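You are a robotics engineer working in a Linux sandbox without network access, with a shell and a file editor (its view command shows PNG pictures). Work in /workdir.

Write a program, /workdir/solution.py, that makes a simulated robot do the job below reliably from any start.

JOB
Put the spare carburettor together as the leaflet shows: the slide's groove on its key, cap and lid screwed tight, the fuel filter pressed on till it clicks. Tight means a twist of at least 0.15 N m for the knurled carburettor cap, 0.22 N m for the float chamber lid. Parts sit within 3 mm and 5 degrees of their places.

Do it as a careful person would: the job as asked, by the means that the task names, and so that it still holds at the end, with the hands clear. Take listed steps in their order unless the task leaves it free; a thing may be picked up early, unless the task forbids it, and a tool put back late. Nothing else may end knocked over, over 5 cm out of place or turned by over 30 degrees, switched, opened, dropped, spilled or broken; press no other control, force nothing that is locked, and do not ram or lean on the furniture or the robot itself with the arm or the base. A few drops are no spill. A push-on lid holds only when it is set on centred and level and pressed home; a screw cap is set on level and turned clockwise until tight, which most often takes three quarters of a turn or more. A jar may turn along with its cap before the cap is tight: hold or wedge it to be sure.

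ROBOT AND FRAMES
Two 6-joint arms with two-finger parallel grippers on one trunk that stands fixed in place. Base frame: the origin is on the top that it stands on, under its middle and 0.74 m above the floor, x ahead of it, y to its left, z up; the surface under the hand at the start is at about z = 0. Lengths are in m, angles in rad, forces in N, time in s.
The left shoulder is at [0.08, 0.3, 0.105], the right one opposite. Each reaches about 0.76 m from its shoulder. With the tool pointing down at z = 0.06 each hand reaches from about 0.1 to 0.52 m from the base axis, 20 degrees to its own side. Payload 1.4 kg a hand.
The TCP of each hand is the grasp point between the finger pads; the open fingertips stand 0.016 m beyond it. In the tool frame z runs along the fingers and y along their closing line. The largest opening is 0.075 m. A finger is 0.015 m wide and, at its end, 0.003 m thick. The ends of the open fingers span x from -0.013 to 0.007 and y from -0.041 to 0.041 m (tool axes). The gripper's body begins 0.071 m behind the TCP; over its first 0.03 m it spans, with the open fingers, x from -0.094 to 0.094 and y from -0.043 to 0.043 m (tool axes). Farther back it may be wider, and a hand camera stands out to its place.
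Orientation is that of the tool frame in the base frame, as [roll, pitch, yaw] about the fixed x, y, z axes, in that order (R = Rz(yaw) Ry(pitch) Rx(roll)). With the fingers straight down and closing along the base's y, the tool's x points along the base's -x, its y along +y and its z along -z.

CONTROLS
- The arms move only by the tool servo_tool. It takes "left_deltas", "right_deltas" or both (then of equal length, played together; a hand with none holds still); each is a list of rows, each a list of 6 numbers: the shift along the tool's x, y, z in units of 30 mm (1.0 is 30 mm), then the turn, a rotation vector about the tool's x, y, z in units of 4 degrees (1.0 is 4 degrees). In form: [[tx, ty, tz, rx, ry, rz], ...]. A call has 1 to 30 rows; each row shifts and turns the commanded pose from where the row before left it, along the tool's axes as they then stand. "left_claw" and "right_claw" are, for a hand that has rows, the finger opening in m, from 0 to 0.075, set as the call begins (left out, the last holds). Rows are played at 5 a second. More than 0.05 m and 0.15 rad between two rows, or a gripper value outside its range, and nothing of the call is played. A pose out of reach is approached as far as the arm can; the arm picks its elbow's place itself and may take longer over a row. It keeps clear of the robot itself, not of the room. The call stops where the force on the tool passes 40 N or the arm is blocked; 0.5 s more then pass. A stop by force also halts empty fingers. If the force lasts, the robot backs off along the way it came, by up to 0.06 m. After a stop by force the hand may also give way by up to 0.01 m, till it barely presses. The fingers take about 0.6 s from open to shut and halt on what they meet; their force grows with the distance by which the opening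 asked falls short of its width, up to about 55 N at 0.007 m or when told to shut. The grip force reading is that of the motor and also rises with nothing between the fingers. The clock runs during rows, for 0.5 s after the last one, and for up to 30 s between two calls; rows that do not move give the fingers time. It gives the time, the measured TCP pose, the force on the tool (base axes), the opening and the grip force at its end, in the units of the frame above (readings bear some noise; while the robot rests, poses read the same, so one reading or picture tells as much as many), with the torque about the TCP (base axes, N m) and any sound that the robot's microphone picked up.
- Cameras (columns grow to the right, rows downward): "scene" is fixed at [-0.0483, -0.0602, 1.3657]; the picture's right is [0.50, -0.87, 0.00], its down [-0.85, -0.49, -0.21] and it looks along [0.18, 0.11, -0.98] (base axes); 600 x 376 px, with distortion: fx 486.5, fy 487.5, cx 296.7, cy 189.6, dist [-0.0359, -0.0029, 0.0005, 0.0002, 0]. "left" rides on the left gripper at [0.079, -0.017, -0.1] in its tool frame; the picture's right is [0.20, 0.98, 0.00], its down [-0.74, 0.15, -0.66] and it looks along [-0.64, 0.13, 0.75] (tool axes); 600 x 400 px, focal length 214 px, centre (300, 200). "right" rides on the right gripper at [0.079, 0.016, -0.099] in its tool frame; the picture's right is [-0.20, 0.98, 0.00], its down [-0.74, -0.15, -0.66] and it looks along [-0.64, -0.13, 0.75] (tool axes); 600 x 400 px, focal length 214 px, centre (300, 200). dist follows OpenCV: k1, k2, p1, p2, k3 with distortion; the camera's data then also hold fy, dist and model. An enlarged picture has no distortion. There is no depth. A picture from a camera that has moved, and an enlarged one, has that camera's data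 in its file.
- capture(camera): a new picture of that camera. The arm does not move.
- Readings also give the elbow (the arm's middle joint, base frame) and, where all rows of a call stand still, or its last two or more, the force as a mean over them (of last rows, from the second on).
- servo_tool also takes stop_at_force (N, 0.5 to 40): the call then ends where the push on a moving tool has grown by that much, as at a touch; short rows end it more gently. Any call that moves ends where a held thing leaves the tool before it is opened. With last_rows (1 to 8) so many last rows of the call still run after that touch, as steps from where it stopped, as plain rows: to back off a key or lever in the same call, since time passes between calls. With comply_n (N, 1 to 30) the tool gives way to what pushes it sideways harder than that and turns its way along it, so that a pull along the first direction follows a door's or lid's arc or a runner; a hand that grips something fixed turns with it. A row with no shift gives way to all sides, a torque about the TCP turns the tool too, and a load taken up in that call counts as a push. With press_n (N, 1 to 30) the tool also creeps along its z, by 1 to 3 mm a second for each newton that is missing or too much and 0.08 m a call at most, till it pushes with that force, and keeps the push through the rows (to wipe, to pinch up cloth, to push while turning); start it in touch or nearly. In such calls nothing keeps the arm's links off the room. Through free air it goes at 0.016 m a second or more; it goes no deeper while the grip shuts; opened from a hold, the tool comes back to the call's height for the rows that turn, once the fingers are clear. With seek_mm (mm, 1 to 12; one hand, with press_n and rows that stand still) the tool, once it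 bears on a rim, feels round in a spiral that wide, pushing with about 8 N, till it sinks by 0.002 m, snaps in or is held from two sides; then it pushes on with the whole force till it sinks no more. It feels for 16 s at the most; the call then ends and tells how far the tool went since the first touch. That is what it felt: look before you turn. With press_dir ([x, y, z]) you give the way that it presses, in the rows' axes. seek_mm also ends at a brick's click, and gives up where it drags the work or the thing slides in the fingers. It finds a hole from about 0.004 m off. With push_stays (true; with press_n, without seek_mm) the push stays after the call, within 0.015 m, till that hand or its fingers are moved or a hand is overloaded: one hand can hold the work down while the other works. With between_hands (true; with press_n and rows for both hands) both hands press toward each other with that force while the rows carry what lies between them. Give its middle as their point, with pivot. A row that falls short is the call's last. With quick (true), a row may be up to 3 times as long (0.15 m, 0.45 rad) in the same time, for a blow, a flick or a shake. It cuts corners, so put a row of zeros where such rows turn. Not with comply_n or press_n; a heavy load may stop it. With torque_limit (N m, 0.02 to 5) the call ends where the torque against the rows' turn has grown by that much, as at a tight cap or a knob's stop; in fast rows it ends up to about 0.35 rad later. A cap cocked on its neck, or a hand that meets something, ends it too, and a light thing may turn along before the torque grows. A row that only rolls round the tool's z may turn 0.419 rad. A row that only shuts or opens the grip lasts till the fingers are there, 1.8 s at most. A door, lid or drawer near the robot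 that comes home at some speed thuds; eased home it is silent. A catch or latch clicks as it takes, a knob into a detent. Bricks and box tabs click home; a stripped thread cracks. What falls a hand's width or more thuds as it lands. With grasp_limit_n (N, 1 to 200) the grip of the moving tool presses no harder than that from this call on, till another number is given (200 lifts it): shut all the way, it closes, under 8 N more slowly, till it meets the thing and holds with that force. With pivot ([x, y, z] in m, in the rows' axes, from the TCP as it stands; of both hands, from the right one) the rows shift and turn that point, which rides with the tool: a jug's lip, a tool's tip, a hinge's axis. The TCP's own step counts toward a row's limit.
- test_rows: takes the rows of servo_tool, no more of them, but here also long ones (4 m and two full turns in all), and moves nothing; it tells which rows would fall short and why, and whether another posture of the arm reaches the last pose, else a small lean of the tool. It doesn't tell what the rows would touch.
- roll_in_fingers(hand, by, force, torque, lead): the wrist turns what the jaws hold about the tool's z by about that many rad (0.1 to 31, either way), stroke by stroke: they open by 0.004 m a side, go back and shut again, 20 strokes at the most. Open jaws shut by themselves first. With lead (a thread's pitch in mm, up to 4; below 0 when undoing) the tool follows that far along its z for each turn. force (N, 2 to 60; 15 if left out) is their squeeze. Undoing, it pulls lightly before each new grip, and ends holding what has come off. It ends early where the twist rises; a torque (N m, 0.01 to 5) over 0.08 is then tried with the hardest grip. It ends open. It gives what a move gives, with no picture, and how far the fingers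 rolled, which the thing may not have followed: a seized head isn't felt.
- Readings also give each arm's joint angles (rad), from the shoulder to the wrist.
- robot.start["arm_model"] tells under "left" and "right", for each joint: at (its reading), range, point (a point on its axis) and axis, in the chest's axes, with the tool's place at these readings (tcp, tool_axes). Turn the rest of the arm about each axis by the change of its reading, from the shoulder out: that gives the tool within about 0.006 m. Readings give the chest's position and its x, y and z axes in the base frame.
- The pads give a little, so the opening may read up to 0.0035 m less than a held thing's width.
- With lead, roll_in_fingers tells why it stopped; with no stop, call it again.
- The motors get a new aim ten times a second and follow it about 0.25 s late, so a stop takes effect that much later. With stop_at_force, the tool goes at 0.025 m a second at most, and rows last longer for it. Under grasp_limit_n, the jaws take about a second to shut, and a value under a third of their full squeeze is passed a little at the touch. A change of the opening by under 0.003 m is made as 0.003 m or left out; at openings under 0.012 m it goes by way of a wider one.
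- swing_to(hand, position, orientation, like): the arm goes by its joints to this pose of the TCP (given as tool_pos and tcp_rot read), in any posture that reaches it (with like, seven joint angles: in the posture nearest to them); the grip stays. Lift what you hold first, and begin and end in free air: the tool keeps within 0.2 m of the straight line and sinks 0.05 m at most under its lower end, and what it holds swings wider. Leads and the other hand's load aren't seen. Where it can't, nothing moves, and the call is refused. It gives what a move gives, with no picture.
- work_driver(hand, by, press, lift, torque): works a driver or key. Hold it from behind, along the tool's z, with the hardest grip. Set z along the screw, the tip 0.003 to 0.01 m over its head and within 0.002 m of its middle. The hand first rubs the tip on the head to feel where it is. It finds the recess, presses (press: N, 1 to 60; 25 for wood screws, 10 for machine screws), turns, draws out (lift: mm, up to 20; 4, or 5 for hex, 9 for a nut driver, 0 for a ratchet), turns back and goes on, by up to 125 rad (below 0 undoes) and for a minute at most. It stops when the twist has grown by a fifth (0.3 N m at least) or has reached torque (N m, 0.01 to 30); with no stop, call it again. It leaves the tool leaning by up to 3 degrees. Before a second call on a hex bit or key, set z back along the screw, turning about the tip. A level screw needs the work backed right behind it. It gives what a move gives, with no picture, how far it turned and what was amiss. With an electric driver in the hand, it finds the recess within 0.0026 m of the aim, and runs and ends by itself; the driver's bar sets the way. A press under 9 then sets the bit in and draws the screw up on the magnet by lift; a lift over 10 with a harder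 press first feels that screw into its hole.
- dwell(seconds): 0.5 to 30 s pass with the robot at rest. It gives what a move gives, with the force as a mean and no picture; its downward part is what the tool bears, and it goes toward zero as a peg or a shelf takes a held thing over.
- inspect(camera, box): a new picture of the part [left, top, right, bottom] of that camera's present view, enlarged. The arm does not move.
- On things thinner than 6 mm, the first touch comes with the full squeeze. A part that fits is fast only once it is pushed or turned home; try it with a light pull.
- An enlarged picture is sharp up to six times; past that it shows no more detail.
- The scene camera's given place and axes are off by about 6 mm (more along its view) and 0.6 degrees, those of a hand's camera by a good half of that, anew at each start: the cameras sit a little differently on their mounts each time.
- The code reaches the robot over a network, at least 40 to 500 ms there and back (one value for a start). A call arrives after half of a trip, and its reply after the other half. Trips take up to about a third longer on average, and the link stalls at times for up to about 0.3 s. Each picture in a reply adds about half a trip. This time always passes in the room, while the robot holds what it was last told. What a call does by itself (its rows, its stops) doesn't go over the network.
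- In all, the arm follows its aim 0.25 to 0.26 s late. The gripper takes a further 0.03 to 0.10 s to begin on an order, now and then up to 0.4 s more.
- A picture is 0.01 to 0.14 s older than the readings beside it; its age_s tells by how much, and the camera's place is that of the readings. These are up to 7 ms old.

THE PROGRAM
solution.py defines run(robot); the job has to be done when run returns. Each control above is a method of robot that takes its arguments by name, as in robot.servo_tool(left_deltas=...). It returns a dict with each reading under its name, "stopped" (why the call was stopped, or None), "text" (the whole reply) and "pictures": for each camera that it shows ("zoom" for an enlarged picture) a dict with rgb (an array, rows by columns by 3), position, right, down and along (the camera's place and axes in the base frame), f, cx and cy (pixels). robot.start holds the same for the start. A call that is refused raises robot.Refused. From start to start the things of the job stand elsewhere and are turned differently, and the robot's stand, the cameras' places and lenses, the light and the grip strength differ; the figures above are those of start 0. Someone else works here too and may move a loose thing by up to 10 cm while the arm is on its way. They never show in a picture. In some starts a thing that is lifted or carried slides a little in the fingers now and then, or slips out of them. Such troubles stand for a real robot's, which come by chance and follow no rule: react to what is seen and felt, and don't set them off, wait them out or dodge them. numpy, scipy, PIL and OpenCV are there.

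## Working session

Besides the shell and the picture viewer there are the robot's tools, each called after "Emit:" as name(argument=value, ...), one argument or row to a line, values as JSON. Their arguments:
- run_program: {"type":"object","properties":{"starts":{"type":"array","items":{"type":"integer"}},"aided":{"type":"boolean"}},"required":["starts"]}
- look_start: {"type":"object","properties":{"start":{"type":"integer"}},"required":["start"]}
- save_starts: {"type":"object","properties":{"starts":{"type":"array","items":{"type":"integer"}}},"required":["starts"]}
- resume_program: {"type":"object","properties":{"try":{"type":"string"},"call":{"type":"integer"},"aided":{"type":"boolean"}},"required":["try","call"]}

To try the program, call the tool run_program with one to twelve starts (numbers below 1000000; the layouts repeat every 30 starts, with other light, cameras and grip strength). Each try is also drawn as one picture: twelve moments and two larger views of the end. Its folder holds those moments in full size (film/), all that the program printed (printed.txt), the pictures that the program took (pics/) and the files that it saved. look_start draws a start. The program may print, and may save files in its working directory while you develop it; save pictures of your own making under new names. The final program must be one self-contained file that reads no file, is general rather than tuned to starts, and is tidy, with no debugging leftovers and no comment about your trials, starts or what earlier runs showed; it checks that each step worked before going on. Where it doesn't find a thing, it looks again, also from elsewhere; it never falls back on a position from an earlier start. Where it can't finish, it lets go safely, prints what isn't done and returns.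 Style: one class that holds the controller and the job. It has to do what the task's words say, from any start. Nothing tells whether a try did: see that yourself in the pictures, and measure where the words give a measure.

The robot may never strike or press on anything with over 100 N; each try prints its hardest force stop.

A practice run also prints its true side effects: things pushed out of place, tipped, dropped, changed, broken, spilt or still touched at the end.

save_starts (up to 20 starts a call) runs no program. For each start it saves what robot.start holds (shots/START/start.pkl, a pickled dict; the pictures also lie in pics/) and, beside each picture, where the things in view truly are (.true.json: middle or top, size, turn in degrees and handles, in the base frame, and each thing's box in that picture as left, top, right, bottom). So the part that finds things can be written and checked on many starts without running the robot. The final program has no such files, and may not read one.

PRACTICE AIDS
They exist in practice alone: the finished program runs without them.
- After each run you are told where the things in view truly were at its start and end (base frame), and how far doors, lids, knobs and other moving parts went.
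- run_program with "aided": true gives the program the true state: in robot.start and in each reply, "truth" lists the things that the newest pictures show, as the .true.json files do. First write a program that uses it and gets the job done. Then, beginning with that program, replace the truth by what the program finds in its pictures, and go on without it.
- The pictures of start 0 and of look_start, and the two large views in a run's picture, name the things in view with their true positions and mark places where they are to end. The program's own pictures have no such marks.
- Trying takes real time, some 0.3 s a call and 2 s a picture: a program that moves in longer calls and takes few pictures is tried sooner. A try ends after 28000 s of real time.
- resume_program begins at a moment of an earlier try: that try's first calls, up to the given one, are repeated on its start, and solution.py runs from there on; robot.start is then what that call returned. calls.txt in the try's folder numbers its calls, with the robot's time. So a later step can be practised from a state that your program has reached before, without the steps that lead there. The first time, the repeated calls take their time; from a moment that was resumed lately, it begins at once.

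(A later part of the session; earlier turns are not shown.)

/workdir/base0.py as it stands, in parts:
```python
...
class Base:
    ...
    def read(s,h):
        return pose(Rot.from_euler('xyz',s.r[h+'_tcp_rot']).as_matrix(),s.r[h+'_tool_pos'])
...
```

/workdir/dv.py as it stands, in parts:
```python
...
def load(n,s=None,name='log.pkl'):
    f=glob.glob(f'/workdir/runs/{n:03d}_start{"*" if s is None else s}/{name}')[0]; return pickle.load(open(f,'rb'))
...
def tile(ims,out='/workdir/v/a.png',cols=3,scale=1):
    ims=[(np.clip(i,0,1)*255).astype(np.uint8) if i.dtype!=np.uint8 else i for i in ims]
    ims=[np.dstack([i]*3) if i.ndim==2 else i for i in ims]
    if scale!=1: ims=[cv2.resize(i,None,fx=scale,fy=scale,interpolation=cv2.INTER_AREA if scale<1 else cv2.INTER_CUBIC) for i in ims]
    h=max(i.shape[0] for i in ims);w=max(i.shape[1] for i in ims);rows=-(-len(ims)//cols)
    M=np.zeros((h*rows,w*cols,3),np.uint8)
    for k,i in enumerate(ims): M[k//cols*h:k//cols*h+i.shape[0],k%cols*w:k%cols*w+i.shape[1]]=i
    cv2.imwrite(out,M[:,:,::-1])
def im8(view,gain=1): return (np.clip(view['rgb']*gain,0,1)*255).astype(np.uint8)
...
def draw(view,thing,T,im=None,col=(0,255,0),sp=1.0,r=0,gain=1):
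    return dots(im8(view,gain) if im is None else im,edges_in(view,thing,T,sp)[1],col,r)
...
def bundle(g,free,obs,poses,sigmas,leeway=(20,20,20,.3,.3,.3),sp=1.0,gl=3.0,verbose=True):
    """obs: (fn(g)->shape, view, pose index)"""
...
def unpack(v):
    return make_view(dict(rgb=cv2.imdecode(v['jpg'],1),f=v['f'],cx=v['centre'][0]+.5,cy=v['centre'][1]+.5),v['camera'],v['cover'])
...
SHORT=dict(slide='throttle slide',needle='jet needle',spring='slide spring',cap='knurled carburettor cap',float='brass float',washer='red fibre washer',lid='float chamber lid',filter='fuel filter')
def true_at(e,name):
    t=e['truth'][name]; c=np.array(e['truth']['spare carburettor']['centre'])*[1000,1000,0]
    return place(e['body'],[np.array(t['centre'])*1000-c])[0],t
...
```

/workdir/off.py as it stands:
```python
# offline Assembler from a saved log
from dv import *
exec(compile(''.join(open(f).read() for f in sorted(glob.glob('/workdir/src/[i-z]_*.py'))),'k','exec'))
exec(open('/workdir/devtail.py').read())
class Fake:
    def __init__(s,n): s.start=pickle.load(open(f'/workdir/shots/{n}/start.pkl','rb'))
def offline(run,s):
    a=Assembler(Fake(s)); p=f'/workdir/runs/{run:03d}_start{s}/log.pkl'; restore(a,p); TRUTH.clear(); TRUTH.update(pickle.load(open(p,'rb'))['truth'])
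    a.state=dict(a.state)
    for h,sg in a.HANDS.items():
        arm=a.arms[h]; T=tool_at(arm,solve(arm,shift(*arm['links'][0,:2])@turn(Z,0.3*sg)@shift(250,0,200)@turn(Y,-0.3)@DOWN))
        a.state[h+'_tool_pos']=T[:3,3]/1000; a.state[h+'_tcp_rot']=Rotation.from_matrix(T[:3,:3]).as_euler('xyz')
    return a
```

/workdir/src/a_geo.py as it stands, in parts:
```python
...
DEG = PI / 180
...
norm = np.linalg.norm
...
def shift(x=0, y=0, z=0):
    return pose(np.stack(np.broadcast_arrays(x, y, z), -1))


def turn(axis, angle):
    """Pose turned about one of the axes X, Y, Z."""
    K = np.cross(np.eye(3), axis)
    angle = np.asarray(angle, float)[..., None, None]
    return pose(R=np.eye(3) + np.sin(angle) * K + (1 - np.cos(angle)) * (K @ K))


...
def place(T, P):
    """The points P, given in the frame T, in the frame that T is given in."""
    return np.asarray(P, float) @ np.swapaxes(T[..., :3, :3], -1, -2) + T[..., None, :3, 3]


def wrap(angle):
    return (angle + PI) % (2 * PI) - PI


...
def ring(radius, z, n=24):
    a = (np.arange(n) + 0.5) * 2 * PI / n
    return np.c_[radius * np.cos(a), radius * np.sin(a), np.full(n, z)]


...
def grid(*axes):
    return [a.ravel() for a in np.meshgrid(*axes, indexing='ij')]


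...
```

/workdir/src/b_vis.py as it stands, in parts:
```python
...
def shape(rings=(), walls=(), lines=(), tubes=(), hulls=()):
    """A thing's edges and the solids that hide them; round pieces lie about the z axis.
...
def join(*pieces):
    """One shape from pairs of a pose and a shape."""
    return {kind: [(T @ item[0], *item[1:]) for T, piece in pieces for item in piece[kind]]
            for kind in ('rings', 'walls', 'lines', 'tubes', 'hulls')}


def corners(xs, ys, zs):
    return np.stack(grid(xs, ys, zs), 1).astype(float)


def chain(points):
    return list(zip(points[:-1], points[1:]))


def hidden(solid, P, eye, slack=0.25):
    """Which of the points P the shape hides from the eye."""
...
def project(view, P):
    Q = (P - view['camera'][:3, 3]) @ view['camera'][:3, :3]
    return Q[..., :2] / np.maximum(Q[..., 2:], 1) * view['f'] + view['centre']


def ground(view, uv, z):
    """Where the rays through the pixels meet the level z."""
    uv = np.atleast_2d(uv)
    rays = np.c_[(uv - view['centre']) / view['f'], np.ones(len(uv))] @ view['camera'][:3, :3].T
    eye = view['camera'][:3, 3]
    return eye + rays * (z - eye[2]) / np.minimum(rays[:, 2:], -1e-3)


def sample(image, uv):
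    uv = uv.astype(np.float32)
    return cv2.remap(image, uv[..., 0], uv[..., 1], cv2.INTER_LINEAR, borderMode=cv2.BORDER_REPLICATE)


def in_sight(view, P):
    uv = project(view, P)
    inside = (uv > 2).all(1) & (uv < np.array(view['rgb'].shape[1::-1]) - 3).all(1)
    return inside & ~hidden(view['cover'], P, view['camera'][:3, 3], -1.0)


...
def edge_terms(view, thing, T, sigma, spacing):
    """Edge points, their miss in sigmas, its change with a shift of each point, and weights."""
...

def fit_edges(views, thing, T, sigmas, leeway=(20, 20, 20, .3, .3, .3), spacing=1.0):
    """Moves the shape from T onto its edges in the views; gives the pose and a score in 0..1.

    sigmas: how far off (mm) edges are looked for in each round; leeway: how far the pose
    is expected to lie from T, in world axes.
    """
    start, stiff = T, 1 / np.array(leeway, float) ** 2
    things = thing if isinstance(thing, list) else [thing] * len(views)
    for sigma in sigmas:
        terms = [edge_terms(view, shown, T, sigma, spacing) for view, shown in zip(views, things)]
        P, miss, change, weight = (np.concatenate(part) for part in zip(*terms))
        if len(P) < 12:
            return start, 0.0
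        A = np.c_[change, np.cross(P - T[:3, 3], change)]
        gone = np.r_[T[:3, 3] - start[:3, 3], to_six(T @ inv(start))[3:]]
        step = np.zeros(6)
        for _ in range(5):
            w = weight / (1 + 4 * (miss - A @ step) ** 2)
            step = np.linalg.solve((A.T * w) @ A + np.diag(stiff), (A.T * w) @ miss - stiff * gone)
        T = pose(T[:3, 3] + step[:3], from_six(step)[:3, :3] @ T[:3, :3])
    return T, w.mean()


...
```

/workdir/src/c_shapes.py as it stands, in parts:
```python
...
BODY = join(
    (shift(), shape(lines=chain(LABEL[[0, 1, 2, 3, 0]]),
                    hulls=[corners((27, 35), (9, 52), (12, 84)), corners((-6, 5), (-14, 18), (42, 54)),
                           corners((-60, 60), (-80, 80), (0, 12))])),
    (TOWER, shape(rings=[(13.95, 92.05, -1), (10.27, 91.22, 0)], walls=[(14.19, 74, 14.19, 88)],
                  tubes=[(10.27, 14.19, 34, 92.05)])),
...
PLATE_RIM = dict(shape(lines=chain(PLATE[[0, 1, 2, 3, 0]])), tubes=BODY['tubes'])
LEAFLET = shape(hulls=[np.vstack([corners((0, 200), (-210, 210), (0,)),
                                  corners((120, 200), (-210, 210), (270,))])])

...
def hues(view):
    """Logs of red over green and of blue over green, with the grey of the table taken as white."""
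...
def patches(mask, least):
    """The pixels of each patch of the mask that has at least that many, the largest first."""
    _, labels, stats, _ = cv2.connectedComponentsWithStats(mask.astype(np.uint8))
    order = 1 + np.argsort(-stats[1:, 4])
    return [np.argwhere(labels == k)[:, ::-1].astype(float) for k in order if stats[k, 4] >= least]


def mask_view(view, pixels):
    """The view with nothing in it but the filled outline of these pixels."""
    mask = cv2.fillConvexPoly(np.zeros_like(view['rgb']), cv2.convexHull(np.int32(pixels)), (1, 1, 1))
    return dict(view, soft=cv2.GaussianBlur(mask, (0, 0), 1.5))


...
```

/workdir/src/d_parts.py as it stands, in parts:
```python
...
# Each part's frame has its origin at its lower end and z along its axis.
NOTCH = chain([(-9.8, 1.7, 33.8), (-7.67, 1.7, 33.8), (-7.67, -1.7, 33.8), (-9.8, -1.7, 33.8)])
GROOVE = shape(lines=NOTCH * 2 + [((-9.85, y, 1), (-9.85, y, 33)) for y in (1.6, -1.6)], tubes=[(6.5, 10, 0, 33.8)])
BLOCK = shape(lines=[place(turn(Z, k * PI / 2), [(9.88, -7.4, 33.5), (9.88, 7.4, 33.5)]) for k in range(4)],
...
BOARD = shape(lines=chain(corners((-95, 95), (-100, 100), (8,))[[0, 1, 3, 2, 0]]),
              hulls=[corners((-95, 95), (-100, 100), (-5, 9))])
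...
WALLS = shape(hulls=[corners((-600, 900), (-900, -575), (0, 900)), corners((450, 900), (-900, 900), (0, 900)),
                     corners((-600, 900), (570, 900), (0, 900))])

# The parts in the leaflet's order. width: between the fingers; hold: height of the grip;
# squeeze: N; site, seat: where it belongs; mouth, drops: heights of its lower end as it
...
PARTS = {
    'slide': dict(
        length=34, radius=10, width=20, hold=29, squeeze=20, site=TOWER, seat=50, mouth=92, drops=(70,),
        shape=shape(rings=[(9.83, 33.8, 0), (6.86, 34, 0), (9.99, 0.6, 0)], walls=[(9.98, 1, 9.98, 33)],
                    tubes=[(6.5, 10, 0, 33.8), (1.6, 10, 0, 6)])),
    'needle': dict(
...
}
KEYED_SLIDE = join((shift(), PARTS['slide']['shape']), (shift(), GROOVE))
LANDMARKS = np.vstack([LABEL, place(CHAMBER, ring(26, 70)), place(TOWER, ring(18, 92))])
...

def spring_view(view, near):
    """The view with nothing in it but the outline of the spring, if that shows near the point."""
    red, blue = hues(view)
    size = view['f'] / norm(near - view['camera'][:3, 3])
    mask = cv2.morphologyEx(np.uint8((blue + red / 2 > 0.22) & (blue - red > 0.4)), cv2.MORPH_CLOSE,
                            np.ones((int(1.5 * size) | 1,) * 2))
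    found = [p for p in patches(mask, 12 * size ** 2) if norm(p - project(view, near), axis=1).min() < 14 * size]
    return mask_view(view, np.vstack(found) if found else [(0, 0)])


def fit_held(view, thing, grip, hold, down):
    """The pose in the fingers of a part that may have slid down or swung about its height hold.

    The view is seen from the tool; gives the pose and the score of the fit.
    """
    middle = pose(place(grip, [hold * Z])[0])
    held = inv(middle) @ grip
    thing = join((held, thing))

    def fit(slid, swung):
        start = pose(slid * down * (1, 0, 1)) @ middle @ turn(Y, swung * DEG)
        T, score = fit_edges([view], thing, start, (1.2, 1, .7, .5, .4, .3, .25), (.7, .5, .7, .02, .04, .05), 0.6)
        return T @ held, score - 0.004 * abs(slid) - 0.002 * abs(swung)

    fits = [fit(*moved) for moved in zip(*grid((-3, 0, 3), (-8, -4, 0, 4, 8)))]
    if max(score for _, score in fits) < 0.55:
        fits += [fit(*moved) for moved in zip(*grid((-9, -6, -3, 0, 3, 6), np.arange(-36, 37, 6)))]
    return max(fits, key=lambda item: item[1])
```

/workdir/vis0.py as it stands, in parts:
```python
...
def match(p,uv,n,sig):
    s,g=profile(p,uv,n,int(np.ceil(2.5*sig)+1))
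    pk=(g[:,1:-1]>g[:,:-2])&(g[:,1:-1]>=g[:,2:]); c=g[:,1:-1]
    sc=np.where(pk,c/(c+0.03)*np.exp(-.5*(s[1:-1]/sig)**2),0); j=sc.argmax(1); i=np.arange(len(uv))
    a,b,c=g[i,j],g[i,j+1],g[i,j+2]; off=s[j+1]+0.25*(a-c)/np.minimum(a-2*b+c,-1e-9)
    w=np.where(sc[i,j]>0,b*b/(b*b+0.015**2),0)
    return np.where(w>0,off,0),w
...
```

```bash
cd /workdir; grep -v "held\|settle" runs/023_start0/printed.txt | sed -n '1,52p' | cut -c1-130
```

```text
   22 #10 body 0.17 [-21.22  24.93  -7.57  -0.39   1.72  87.49] [0.17 0.16]
   27 #12 body 0.74 [-13.57   3.36   4.55  -1.7   -1.86   0.23] [0.74 0.14]
   32 #14 body 0.68 [ 0.49 -1.21  2.09 -0.27 -0.25 -0.1 ] [0.68 0.68]
   41 #17 body 0.62 [-1.25 -1.05  0.36 -0.1  -0.05 -0.08] [0.62 0.62]
   48 #19 body 0.72 [-1.86  0.3   0.39  0.02  0.27 -0.02] [0.72 0.72]
   58 #22 body 0.66 [-1.13  0.18  0.46  0.4   0.46  0.14] [0.66 0.35]
   65 #24 body 0.69 [-0.08 -0.19  0.26 -0.12 -0.1   0.13] [0.69 0.69]
   75 #27 body 0.69 [ 0.21 -0.06  0.38 -0.01 -0.17 -0.07] [0.69 0.69]
   80 #29 body 0.65 [ 0.18  0.92 -0.29  0.15  0.55  0.06] [0.65 0.65]
   87 #31 body 0.66 [ 0.21  0.14 -0.3   0.09 -0.05  0.13] [0.66 0.66]
  107 #40 body 0.72 [-6.29 31.19  9.44  2.32 -1.07  0.79] [0.72]
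  112 #42 body 0.65 [-0.34  0.67  0.91 -0.02  0.02 -0.2 ] [0.65 0.33]
  118 #44 body 0.61 [-1.31  0.31 -0.92 -0.56  0.29  0.25] [0.61 0.61]
  124 #46 body 0.61 [-0.05  0.33  0.33  0.07  0.38  0.19] [0.61 0.61]
  130 #48 body 0.69 [-0.99 -0.88  0.38 -0.09 -0.04 -0.03] [0.69 0.69]
  137 #50 body 0.70 [-0.28  0.8   0.39  0.27  0.51  0.2 ] [0.7  0.37]
  143 #52 body 0.67 [-0.01  0.21 -0.49 -0.04  0.17  0.13] [0.67 0.67]
  150 #54 body 0.71 [ 1.38 -0.72  0.79  0.23 -0.08 -0.33] [0.71 0.71]
  157 #56 body 0.66 [-0.13  0.24 -0.11 -0.01  0.04  0.04] [0.66 0.66]
======= slide
  164 #57 plan slide left [70.  0.] 11.00 0.36 0.45 None
  172 #60 lying slide 0.71 [ 0.85  1.73  2.35  1.06 -0.15 -0.92]
  177 #64 lying slide 0.66 [ 0.24 -0.03 -1.67 -1.21  0.1  -0.76]
  186 #68 grip 19.20 16.10
  200 #73 body 0.60 [-0.33  0.37 -1.21  0.04  0.06  0.12]
  205 #78 body 0.62 [-0.43  0.64 -1.08  0.03  0.12  0.2 ]
  212 #83 inserted [-0.82 -0.48  0.79] 70
  218 #87 body 0.57 [-0.12  0.54 -0.05 -0.02  0.05  0.09]
  218 #88 scores [0.93 0.99 0.95 0.82 0.65 0.52 0.45 0.43 0.35 0.27 0.35 0.37 0.47 0.56 0.32 0.36 0.36 0.28 0.27 0.31 0.32 0.32 0.
 0.23 0.23 0.23 0.24 0.24 0.23]
  218 #88 site slide 0.99 [-0.02  0.07 -0.9  -0.72 -0.14 -0.  ]
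   TRUE slide [ 0. 30. 67.] yaw -90.0 tilt 0 [0.05, 0.084] {}
======= needle
  218 #88 plan needle left [100.   0.] 13.00 -0.30 0.05 None
  229 #91 lying needle 0.66 [ 0.43  0.61 -0.14  0.25 -0.18  0.01]
  233 #94 lying needle 0.75 [-0.16  0.25 -0.08  0.02 -0.11 -0.08]
  241 #98 grip 6.30 21.60
  251 #102 body 0.62 [-0.73 -0.07 -1.32  0.05  0.08  0.07]
  256 #107 body 0.61 [-0.16  0.51 -0.96  0.02  0.1   0.17]
  264 #113 inserted [-1.09 -3.15  5.58] 58
  269 #116 body 0.62 [-0.16  0.53 -0.77  0.01  0.11  0.25]
  276 #121 body 0.62 [-0.6   0.03 -1.11  0.04  0.1   0.1 ]
  284 #127 inserted [-2.52 -5.25  5.88] 58
  289 #130 body 0.63 [-0.1   0.46 -0.85  0.02  0.12  0.21]
  294 #135 body 0.61 [-1.53 -0.47 -0.89  0.03  0.15 -0.04]
  302 #141 inserted [0.36 1.36 0.54] 58
  309 #145 body 0.61 [-0.29  0.82 -0.87 -0.02  0.05  0.15]
  309 #146 scores [0.66 0.69 0.71 0.71 0.69 0.67 0.64 0.61 0.59 0.38 0.37 0.35 0.33 0.29 0.25 0.22 0.17 0.16 0.16 0.2  0.2  0.2  0
 0.18 0.2  0.22 0.23 0.21 0.22 0.23 0.24 0.24 0.23 0.24 0.24 0.23 0.22 0.23 0.19 0.19 0.19 0.17 0.18 0.17 0.16 0.16 0.15]
  309 #146 site needle 0.71 [-0.01  0.04  0.03 -0.31 -0.02 -0.  ]
   TRUE needle [ 0. 30. 54.] yaw -113.0 tilt 0 [0.032, 0.076] {}
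======= spring
```

```bash
cd /workdir; cat > t23.py <<'E'
from dv import *
L=[e for e in load(23,5)['log'] if 'lying slide' in e['tag']]
ims=[]
for e in L[:4]:
    v=unpack(e['view']); c=project(v,place(e['T'],[(0,0,25)]))[0].astype(int)
    for im in (im8(v,1.1),draw(v,KEYED_SLIDE,e['T'],sp=.8)): ims.append(im[max(c[1]-120,0):c[1]+120,c[0]-100:c[0]+100])
tile(ims,cols=4,scale=1.6)
E
python3 t23.py
```

```text
(no output)
```

View /workdir/v/a.png

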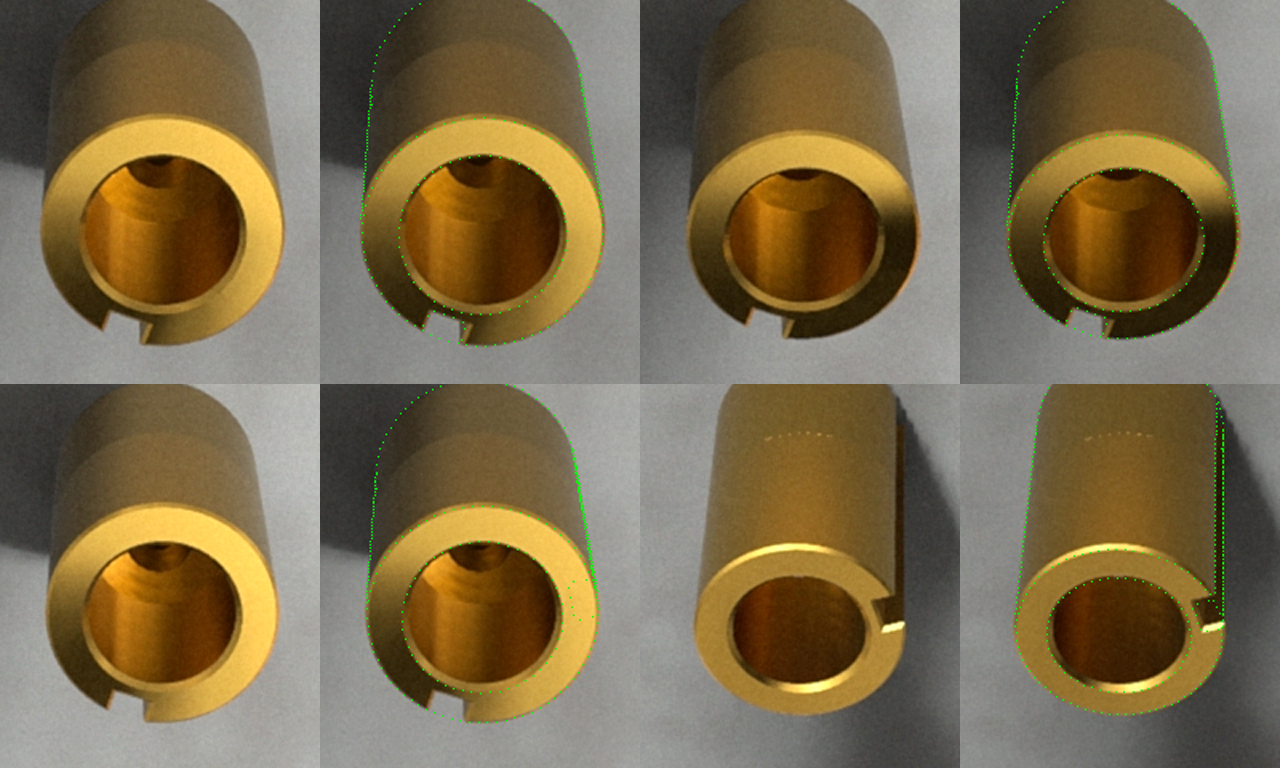

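```bash
cd /workdir; cat > t24.py <<'E'
from dv import *
S=(0,1,2,3,9,13,14,19)
names=dict(SHORT,lb='slide parts board',rb='float parts board',plate='spare carburettor',leaf='carburettor leaflet')
out={k:[] for k in names}; out['hex']=[]; out['block']=[]
for s in S:
    for e in load(12,s)['log']:
        if not e['tag'].startswith('survey'): continue
        v=unpack(e['view']); red,blue=hues(v); lum=np.log(v['rgb'].mean(2)+.03); grey=np.median(lum[(abs(red)<.08)&(abs(blue)<.08)])
        def add(k,P,r):
            if not in_sight(v,P).all() or norm(P[0]-v['camera'][:3,3])>380: return
            m=np.zeros(red.shape,np.uint8); sz=v['f']/norm(P[0]-v['camera'][:3,3])
            for u in project(v,P): cv2.circle(m,tuple(int(x) for x in u.round()),max(1,int(r*sz)),1,-1)
            out[k].append((s,*[np.median(x[m>0]) for x in (red,blue,lum-grey)]))
        for k,n in names.items():
            if n not in e['truth']: continue
            p,t=true_at(e,n)
            if k in('lb','rb'): add(k,np.array([[p[0],p[1],9]]),15); 
            elif k=='plate': add(k,np.array([[p[0]-30,p[1]-60,12]]),5)
            elif k=='leaf': add(k,np.array([[p[0]-90,p[1],12]]),3)
            elif k=='washer': add(k,p+ring(23.6,1),0.5)
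            elif k in('cap','lid'):
                add(k,p+ring(12,0),1); add('hex',p[None]+4*Z,3)
            elif k=='needle': add(k,p[None]+21*Z,2); add('block',p[None]+ring(7,11,4),1)
            else: add(k,p[None],4)
for k,a in out.items():
    a=np.array(a); print('%-7s'%k,len(a),*['%s %s'%(n,np.percentile(a[:,i+1],[0,10,50,90,100])) for i,n in enumerate(('red','blue','lum'))])
E
python3 t24.py
```

```text
slide   22 red [0.2  0.21 0.25 0.4  0.47] blue [-1.21 -1.1  -0.82 -0.7  -0.62] lum [-1.09 -0.98 -0.63 -0.26  0.34]
needle  29 red [-0.01  0.01  0.02  0.08  0.17] blue [-0.18 -0.12 -0.03 -0.01  0.01] lum [-0.47 -0.26  0.03  0.26  0.37]
spring  31 red [-0.36 -0.33 -0.27 -0.17 -0.12] blue [0.29 0.36 0.44 0.49 0.51] lum [-1.13 -0.74 -0.53 -0.3  -0.07]
cap     21 red [0.01 0.01 0.02 0.05 0.06] blue [-0.06 -0.05 -0.01 -0.    0.  ] lum [-1.07 -1.01 -0.63 -0.38 -0.33]
float   26 red [0.27 0.28 0.31 0.34 0.41] blue [-1.45 -1.08 -0.97 -0.88 -0.81] lum [-0.63 -0.48 -0.3  -0.17  0.04]
washer  17 red [0.3  0.48 0.71 0.75 0.76] blue [-0.32 -0.28 -0.2  -0.19 -0.17] lum [-0.56 -0.23 -0.03  0.19  0.22]
lid     24 red [-0.1   0.01  0.03  0.05  0.05] blue [-0.1  -0.09 -0.05 -0.03 -0.01] lum [-0.19 -0.16  0.37  0.65  0.79]
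filter  20 red [-0.01  0.01  0.02  0.03  0.05] blue [-0.12 -0.09 -0.08 -0.05 -0.01] lum [0.24 0.65 0.74 0.9  1.  ]
lb      27 red [0.15 0.16 0.18 0.2  0.2 ] blue [-0.39 -0.39 -0.37 -0.36 -0.34] lum [-0.39 -0.21  0.23  0.51  0.62]
rb      29 red [0.14 0.15 0.17 0.2  0.22] blue [-0.41 -0.39 -0.36 -0.32 -0.31] lum [-0.25 -0.04  0.4   0.59  0.6 ]
plate   32 red [-0.28 -0.27 -0.23 -0.18 -0.17] blue [0.16 0.17 0.2  0.21 0.23] lum [-0.29 -0.27 -0.18 -0.07  0.01]
leaf    12 red [0.03 0.03 0.03 0.03 0.04] blue [-0.07 -0.06 -0.06 -0.05 -0.05] lum [0.44 0.44 0.53 0.58 0.62]
hex     56 red [0.04 0.14 0.3  0.36 0.39] blue [-1.22 -1.11 -0.87 -0.49 -0.05] lum [-1.66 -0.97 -0.42  0.12  0.64]
block   28 red [0.29 0.3  0.32 0.33 0.35] blue [-0.44 -0.42 -0.39 -0.36 -0.35] lum [-0.63 -0.49 -0.23  0.1   0.14]
```

```bash
cd /workdir; cat > t25.py <<'E'
from dv import *
def m(g):
    a=np.array([g['x0'],0,g['z0']]); b=np.array([g['xt'],0,260]); w=g['w']*Y
    return shape(lines=[(a-w,a+w),(a-w,b-w),(a+w,b+w)])
g=dict(x0=0,z0=2,xt=180,w=210); obs=[];P=[]
for k,s in enumerate((0,2,13,19,1,3)):
    L=[e for e in load(12,s)['log'] if e['tag'].startswith('wide')]
    p,t=true_at(L[-1],'carburettor leaflet'); P.append(shift(p[0],p[1])@L[-1]['body']@shift(*-L[-1]['body'][:3,3])@turn(Z,(t['yaw']+90)*DEG)@shift(-96.5))
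    obs+=[(m,unpack(e['view']),k) for e in L]
for xt in (140,160,180):
    g2=bundle(dict(g,xt=xt),['x0','xt','w'],obs,[T.copy() for T in P],(10,8,6,4,3,2,2,1.5),(.5,.5,.1,.001,.001,.005),4,gl=30)
tile([draw(o[1],m(g2),P[o[2]],sp=6,r=1) for o in obs[1::3]][:6],cols=3,scale=.8)
E
python3 t25.py
```

```text
score 0.52 x0=4.46(0.22) xt=147.01(0.63) w=211.61(0.09)
score 0.52 x0=4.52(0.22) xt=150.40(0.68) w=211.59(0.09)
score 0.53 x0=4.46(0.22) xt=148.08(0.74) w=207.48(0.09)
```

View /workdir/v/a.png

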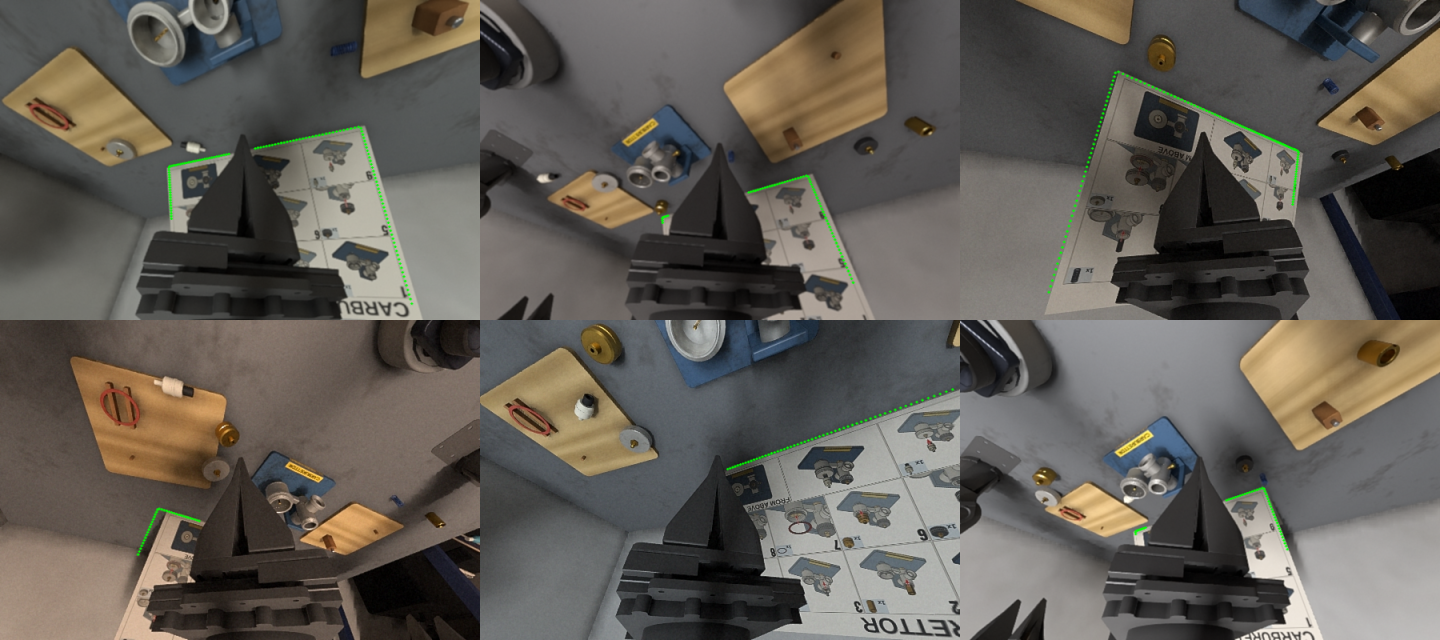

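```bash
cd /workdir; python3 - <<'E'
s=open('/workdir/src/c_shapes.py').read()
s=s.replace('''LEAFLET = shape(hulls=[np.vstack([corners((0, 200), (-210, 210), (0,)),
                                  corners((120, 200), (-210, 210), (270,))])])''','''LEAFLET = shape(hulls=[np.vstack([corners((-6, 200), (-216, 216), (0,)), corners((140, 200), (-216, 216), (270,))])])''')
open('/workdir/src/c_shapes.py','w').write(s)
s=open('/workdir/src/b_vis.py').read()
s=s.replace('''def fit_edges(views''','''def match(view, thing, T, sigma, spacing):
    """How well the shape's edges lie on the picture's as it stands, from 0 to 1."""
    _, miss, _, weight = edge_terms(view, thing, T, sigma, spacing)
    return (weight / (1 + 4 * miss ** 2)).sum() / (len(miss) + 4)


def fit_edges(views''')
open('/workdir/src/b_vis.py','w').write(s)
s=open('/workdir/src/d_parts.py').read()
s=s.replace('''NOTCH = chain([(-9.8, 1.7, 33.8), (-7.67, 1.7, 33.8), (-7.67, -1.7, 33.8), (-9.8, -1.7, 33.8)])
GROOVE = shape(lines=NOTCH * 2 + [((-9.85, y, 1), (-9.85, y, 33)) for y in (1.6, -1.6)], tubes=[(6.5, 10, 0, 33.8)])''',
'''NOTCH = shape(lines=chain([(-9.6, 1.7, 33.8), (-7.67, 1.7, 33.8), (-7.67, -1.7, 33.8), (-9.6, -1.7, 33.8)]))
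GROOVE = shape(lines=[((-9.85, y, 1), (-9.85, y, 33)) for y in (1.6, -1.6)])''')
s=s.replace("KEYED_SLIDE = join((shift(), PARTS['slide']['shape']), (shift(), GROOVE))","KEYED_SLIDE = join(*((shift(), piece) for piece in (PARTS['slide']['shape'], GROOVE, NOTCH, NOTCH)))")
i=s.index('def spring_view'); j=s.index('def fit_held')
s=s[:i]+s[j:]
open('/workdir/src/d_parts.py','w').write(s)
E
cat > src/e_find.py <<'E'


# ------------------------------------------------------------------ finding things

def open_table(view, solid):
    """Which pixels show the table, not too far off and not hidden by the gripper or the solid."""
    height, width = view['rgb'].shape[:2]
    v, u = grid(np.arange(2, height, 4), np.arange(2, width, 4))
    P, eye = ground(view, np.c_[u, v], 10), view['camera'][:3, 3]
    shown = (norm(P - eye, axis=1) < 2.1 * eye[2]) & ~hidden(join((shift(), view['cover']), (shift(), solid)), P, eye, -3)
    return cv2.resize(np.uint8(shown).reshape(height // 4, -1), (width, height), interpolation=cv2.INTER_NEAREST) > 0


def find_boards(views, solid):
    """The poses of the two wooden boards, the left one first."""
    xs, ys = np.arange(0, 640, 4.0), np.arange(-640, 640, 4.0)
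    cells = corners(xs, ys, (9,)).reshape(len(xs), len(ys), 3)
    votes, looks = np.zeros((2, *cells.shape[:2]), np.float32)
    for view in views:
        red, blue = hues(view)
        shown = np.pad(open_table(view, solid)[1:-1, 1:-1], 1)
        uv = project(view, cells)
        votes += sample(np.float32(shown * np.where(red - blue > 0.3, 1, -1)), uv)
        looks += sample(np.float32(shown), uv)
    wood, found = votes / np.maximum(looks, 1), []
    about = corners(np.arange(-140, 141, 4), np.arange(-140, 141, 4), (0,))
    yaws = np.arange(-45, 46, 3) * DEG
    stamps = [(np.abs(place(turn(Z, -yaw), about)[:, :2]) < (95, 100)).all(1).reshape(71, 71) for yaw in yaws]
    merit = np.array([cv2.filter2D(wood, -1, np.float32(stamp / stamp.sum()), borderType=cv2.BORDER_CONSTANT)
                      for stamp in stamps])
    for _ in range(2):
        k, i, j = np.unravel_index(merit.argmax(), merit.shape)
        if merit[k, i, j] > 0.4:
            T = shift(xs[i], ys[j]) @ turn(Z, yaws[k])
            found.append(fit_edges(views, BOARD, T, (4, 3, 2, 1.5), (5, 5, .01, 1e-4, 1e-4, .05), 4)[0])
        merit[:, norm(cells - cells[i, j], axis=2) < 170] = 0
    return sorted(found, key=lambda T: -T[1, 3])


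def find_leaflet(views, solid, beyond):
    """The leaflet's pose, by its white margins, or None; its foot stands past that x."""
    slope = np.array([0.5, 0, 0.866])
    foot = np.outer(np.linspace(-200, 200, 21), Y) + 2 * Z
    sides = [np.outer(np.linspace(10, 90, 5), slope) + side * 210 * Y for side in (1, -1)]
    inner = np.vstack([foot + 5 * slope, sides[0] - 5 * Y, sides[1] + 5 * Y])
    outer = np.vstack([foot - 7 * X, sides[0] + 7 * Y, sides[1] - 7 * Y])
    x, y, yaw = grid(np.arange(beyond, beyond + 200, 4), np.arange(-200, 330, 6), np.arange(-18, 19, 2) * DEG)
    poses = (shift(x, y) @ turn(Z, yaw)).astype(np.float32)
    points = [place(poses, P).reshape(-1, 19 * len(P), 3) for P in (inner, outer)]
    steps, looks = 0, 0
    for view in views:
        light = np.log(view['rgb'][..., 2] + 0.03)
        light[~np.pad(open_table(dict(view), solid)[1:-1, 1:-1], 1)] = np.nan
        step = np.subtract(*(sample(light, project(view, P)) for P in points)).reshape(len(poses), -1)
        steps, looks = steps + np.nan_to_num(np.clip(step, -0.3, 0.3)), looks + np.isfinite(step)
    merit = (steps / np.maximum(looks, 1)).mean(1) / 0.3
    print(merit.max())
    return poses[merit.argmax()].astype(float) if merit.max() > 0.35 else None


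def colour_mask(view, name):
    """The pixels that have the colour by which the part is found."""
    red, blue = hues(view)
    if name == 'spring':
        return (blue + red / 2 > 0.17) & (blue - red > 0.4)
    if name == 'washer':
        return (red > 0.3) & (red + blue > 0.15)
    if name == 'filter':
        light = np.log(view['rgb'][..., 2] + 0.03)
        small = np.uint8(60 * (cv2.resize(light, None, fx=0.25, fy=0.25, interpolation=cv2.INTER_AREA) + 3.6))
        around = cv2.resize(cv2.medianBlur(small, 21), light.shape[::-1]) / 60 - 3.6
        return (light - around > 0.25) & (np.abs(red) + np.abs(blue) < 0.3)
    return (blue < -0.55) & (red + blue < -0.3)


def spring_view(view, near):
    """The view with nothing in it but the outline of the spring, if that shows near the point."""
    size = view['f'] / norm(near - view['camera'][:3, 3])
    mask = cv2.morphologyEx(np.uint8(colour_mask(view, 'spring')), cv2.MORPH_CLOSE, np.ones((int(1.5 * size) | 1,) * 2))
    found = [p for p in patches(mask, 12 * size ** 2) if norm(p - project(view, near), axis=1).min() < 14 * size]
    return mask_view(view, np.vstack(found) if found else [(0, 0)])


def spots_of(view, shown, name):
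    """Places where a patch of the part's colour shows, the largest patch first."""
    mask = cv2.morphologyEx(np.uint8(colour_mask(view, name) & shown), cv2.MORPH_CLOSE, np.ones((5, 5)))
    spots = []
    for pixels in patches(mask, 12):
        middle = ground(view, (pixels.min(0) + pixels.max(0)) / 2, 15)[0]
        size = view['f'] / norm(middle - view['camera'][:3, 3])
        if len(pixels) > PARTS[name]['patch'] * size ** 2 and np.ptp(pixels, axis=0).max() < 100 * size:
            spots.append(middle)
    return spots


def with_groove(view, T):
    """The upright slide's pose, turned to where the notch in its rim shows."""
    return max(T @ turn(Z, np.arange(0, 360, 2) * DEG), key=lambda T: match(view, NOTCH, T, 0.4, 0.3))
E
python3 - <<'E'
import re
s=open('/workdir/src/d_parts.py').read()
for n,p in dict(slide=80,needle=0,spring=40,cap=15,float=150,washer=25,lid=15,filter=80).items():
    s=re.sub(r"('%s': dict\(\n        length=\d+, radius=[\d.]+,)"%n,r"\1 patch=%d,"%p,s)
s=s.replace("# The parts in the leaflet's order. width","# The parts in the leaflet's order. patch: least area of its colour; width")
open('/workdir/src/d_parts.py','w').write(s)
E
cat > t26.py <<'E'
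from off import *
for s in (0,1,2,3,9,13,14,19):
    D=load(12,s); L=D['log']; body=D['body']
    solid=join((body,BODY),(body,WALLS),(shift(),shape(tubes=[(0,60,0,1200)])),*[(shift(60,y),shape(tubes=[(0,60,0,140)])) for y in(300,-300)])
    W=[unpack(e['view']) for e in L if e['tag'].startswith('wide')]; e=L[-1]
    t=time.time(); B=find_boards(W,solid); t1=time.time(); F=find_leaflet(W,solid,body[0,3]+140); o=''
    for T,n,dx in zip(B+[F],('slide parts board','float parts board','carburettor leaflet'),(0,0,92)):
        p,tr=true_at(e,n); o+=' %s %.1f |'%(((T@shift(dx))[:2,3]-p[:2]).round(),wrap(np.arctan2(T[1,0],T[0,0])-np.arctan2(body[1,0],body[0,0])-(tr['yaw']+90)*DEG)/DEG) if T is not None else 'None'
    print(s,len(B),o,'%.1f %.1f'%(t1-t,time.time()-t1))
    solid=join((shift(),solid),(F,LEAFLET)); res={n:[0,0,0] for n in PARTS}
    for e in L:
        if e['tag'].startswith('survey'):
            v=unpack(e['view']); shown=open_table(v,solid)
            for n in PARTS:
                if n=='needle' or SHORT[n] not in e['truth']: continue
                p=true_at(e,SHORT[n])[0]; sp=spots_of(v,shown,n); u=project(v,p).astype(int)
                vis=0<u[0]<600 and 0<u[1]<400 and shown[u[1],u[0]]; hit=[x for x in sp if norm((x-p)[:2])<20]
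                others=[true_at(e,SHORT[k])[0] for k in PARTS if SHORT[k] in e['truth']]
                res[n][0]+=int(vis); res[n][1]+=len(hit)>0; res[n][2]+=sum(min(norm((x-p)[:2]) for p in others)>30 for x in sp)
    print('   ',' '.join('%s %d/%d+%d'%(n,r[1],r[0],r[2]) for n,r in res.items() if n!='needle'))
E
python3 t26.py
```

```text
0.9147650622979716
0 2  [-0.  0.] 0.2 | [ 1. -1.] -0.1 | [-5. -4.] 0.6 | 0.4 1.2
    slide 2/2+0 spring 6/6+0 cap 3/3+0 float 3/3+0 washer 5/5+0 lid 5/6+0 filter 5/5+7
0.955644198643264
1 2  [1. 0.] -0.1 | [ 1. -1.] 0.2 | [-2. -1.] -0.6 | 0.4 1.2
    slide 4/2+0 spring 7/7+0 cap 6/6+0 float 3/3+0 washer 4/3+0 lid 2/2+0 filter 6/5+11
0.9888975530542353
2 2  [1. 0.] -0.1 | [ 0. -1.] -0.4 | [-2. -3.] 0.6 | 0.4 1.1
    slide 5/5+0 spring 6/5+0 cap 6/6+1 float 7/7+0 washer 3/3+0 lid 4/4+1 filter 1/1+13
0.9958142020796362
3 2  [ 0. -1.] 0.4 | [-0. -0.] -0.6 | [-1. -2.] 1.0 | 0.4 1.2
    slide 6/6+0 spring 7/7+1 cap 6/5+0 float 6/4+0 washer 3/3+0 lid 3/3+0 filter 8/5+19
0.990445103269324
9 2  [ 0. -3.] -0.3 | [ 0. -1.] 0.4 | [-4. -3.] 0.4 | 0.4 1.2
    slide 4/4+0 spring 3/3+0 cap 2/2+0 float 6/5+0 washer 3/2+0 lid 3/5+0 filter 2/2+11
0.9933033457366369
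13 2  [1. 0.] 0.1 | [ 1. -0.] -0.2 | [-2. -3.] -0.1 | 0.4 1.1
    slide 1/1+0 spring 3/3+0 cap 5/5+1 float 4/4+0 washer 4/4+0 lid 7/7+1 filter 2/2+14
0.862842121004631
14 2  [-1.  0.] -0.1 | [ 1. -1.] 0.2 | [-2.  1.] 1.1 | 0.4 1.2
    slide 3/3+0 spring 5/5+0 cap 8/8+0 float 8/8+0 washer 4/3+0 lid 5/5+0 filter 8/5+26
0.6632159442029973
19 2  [-1. -0.] 0.7 | [-0. -2.] 0.1 | [-1.  1.] -2.6 | 0.4 1.1
    slide 1/1+0 spring 4/3+0 cap 5/5+0 float 6/6+0 washer 5/4+1 lid 5/5+0 filter 7/6+16
```

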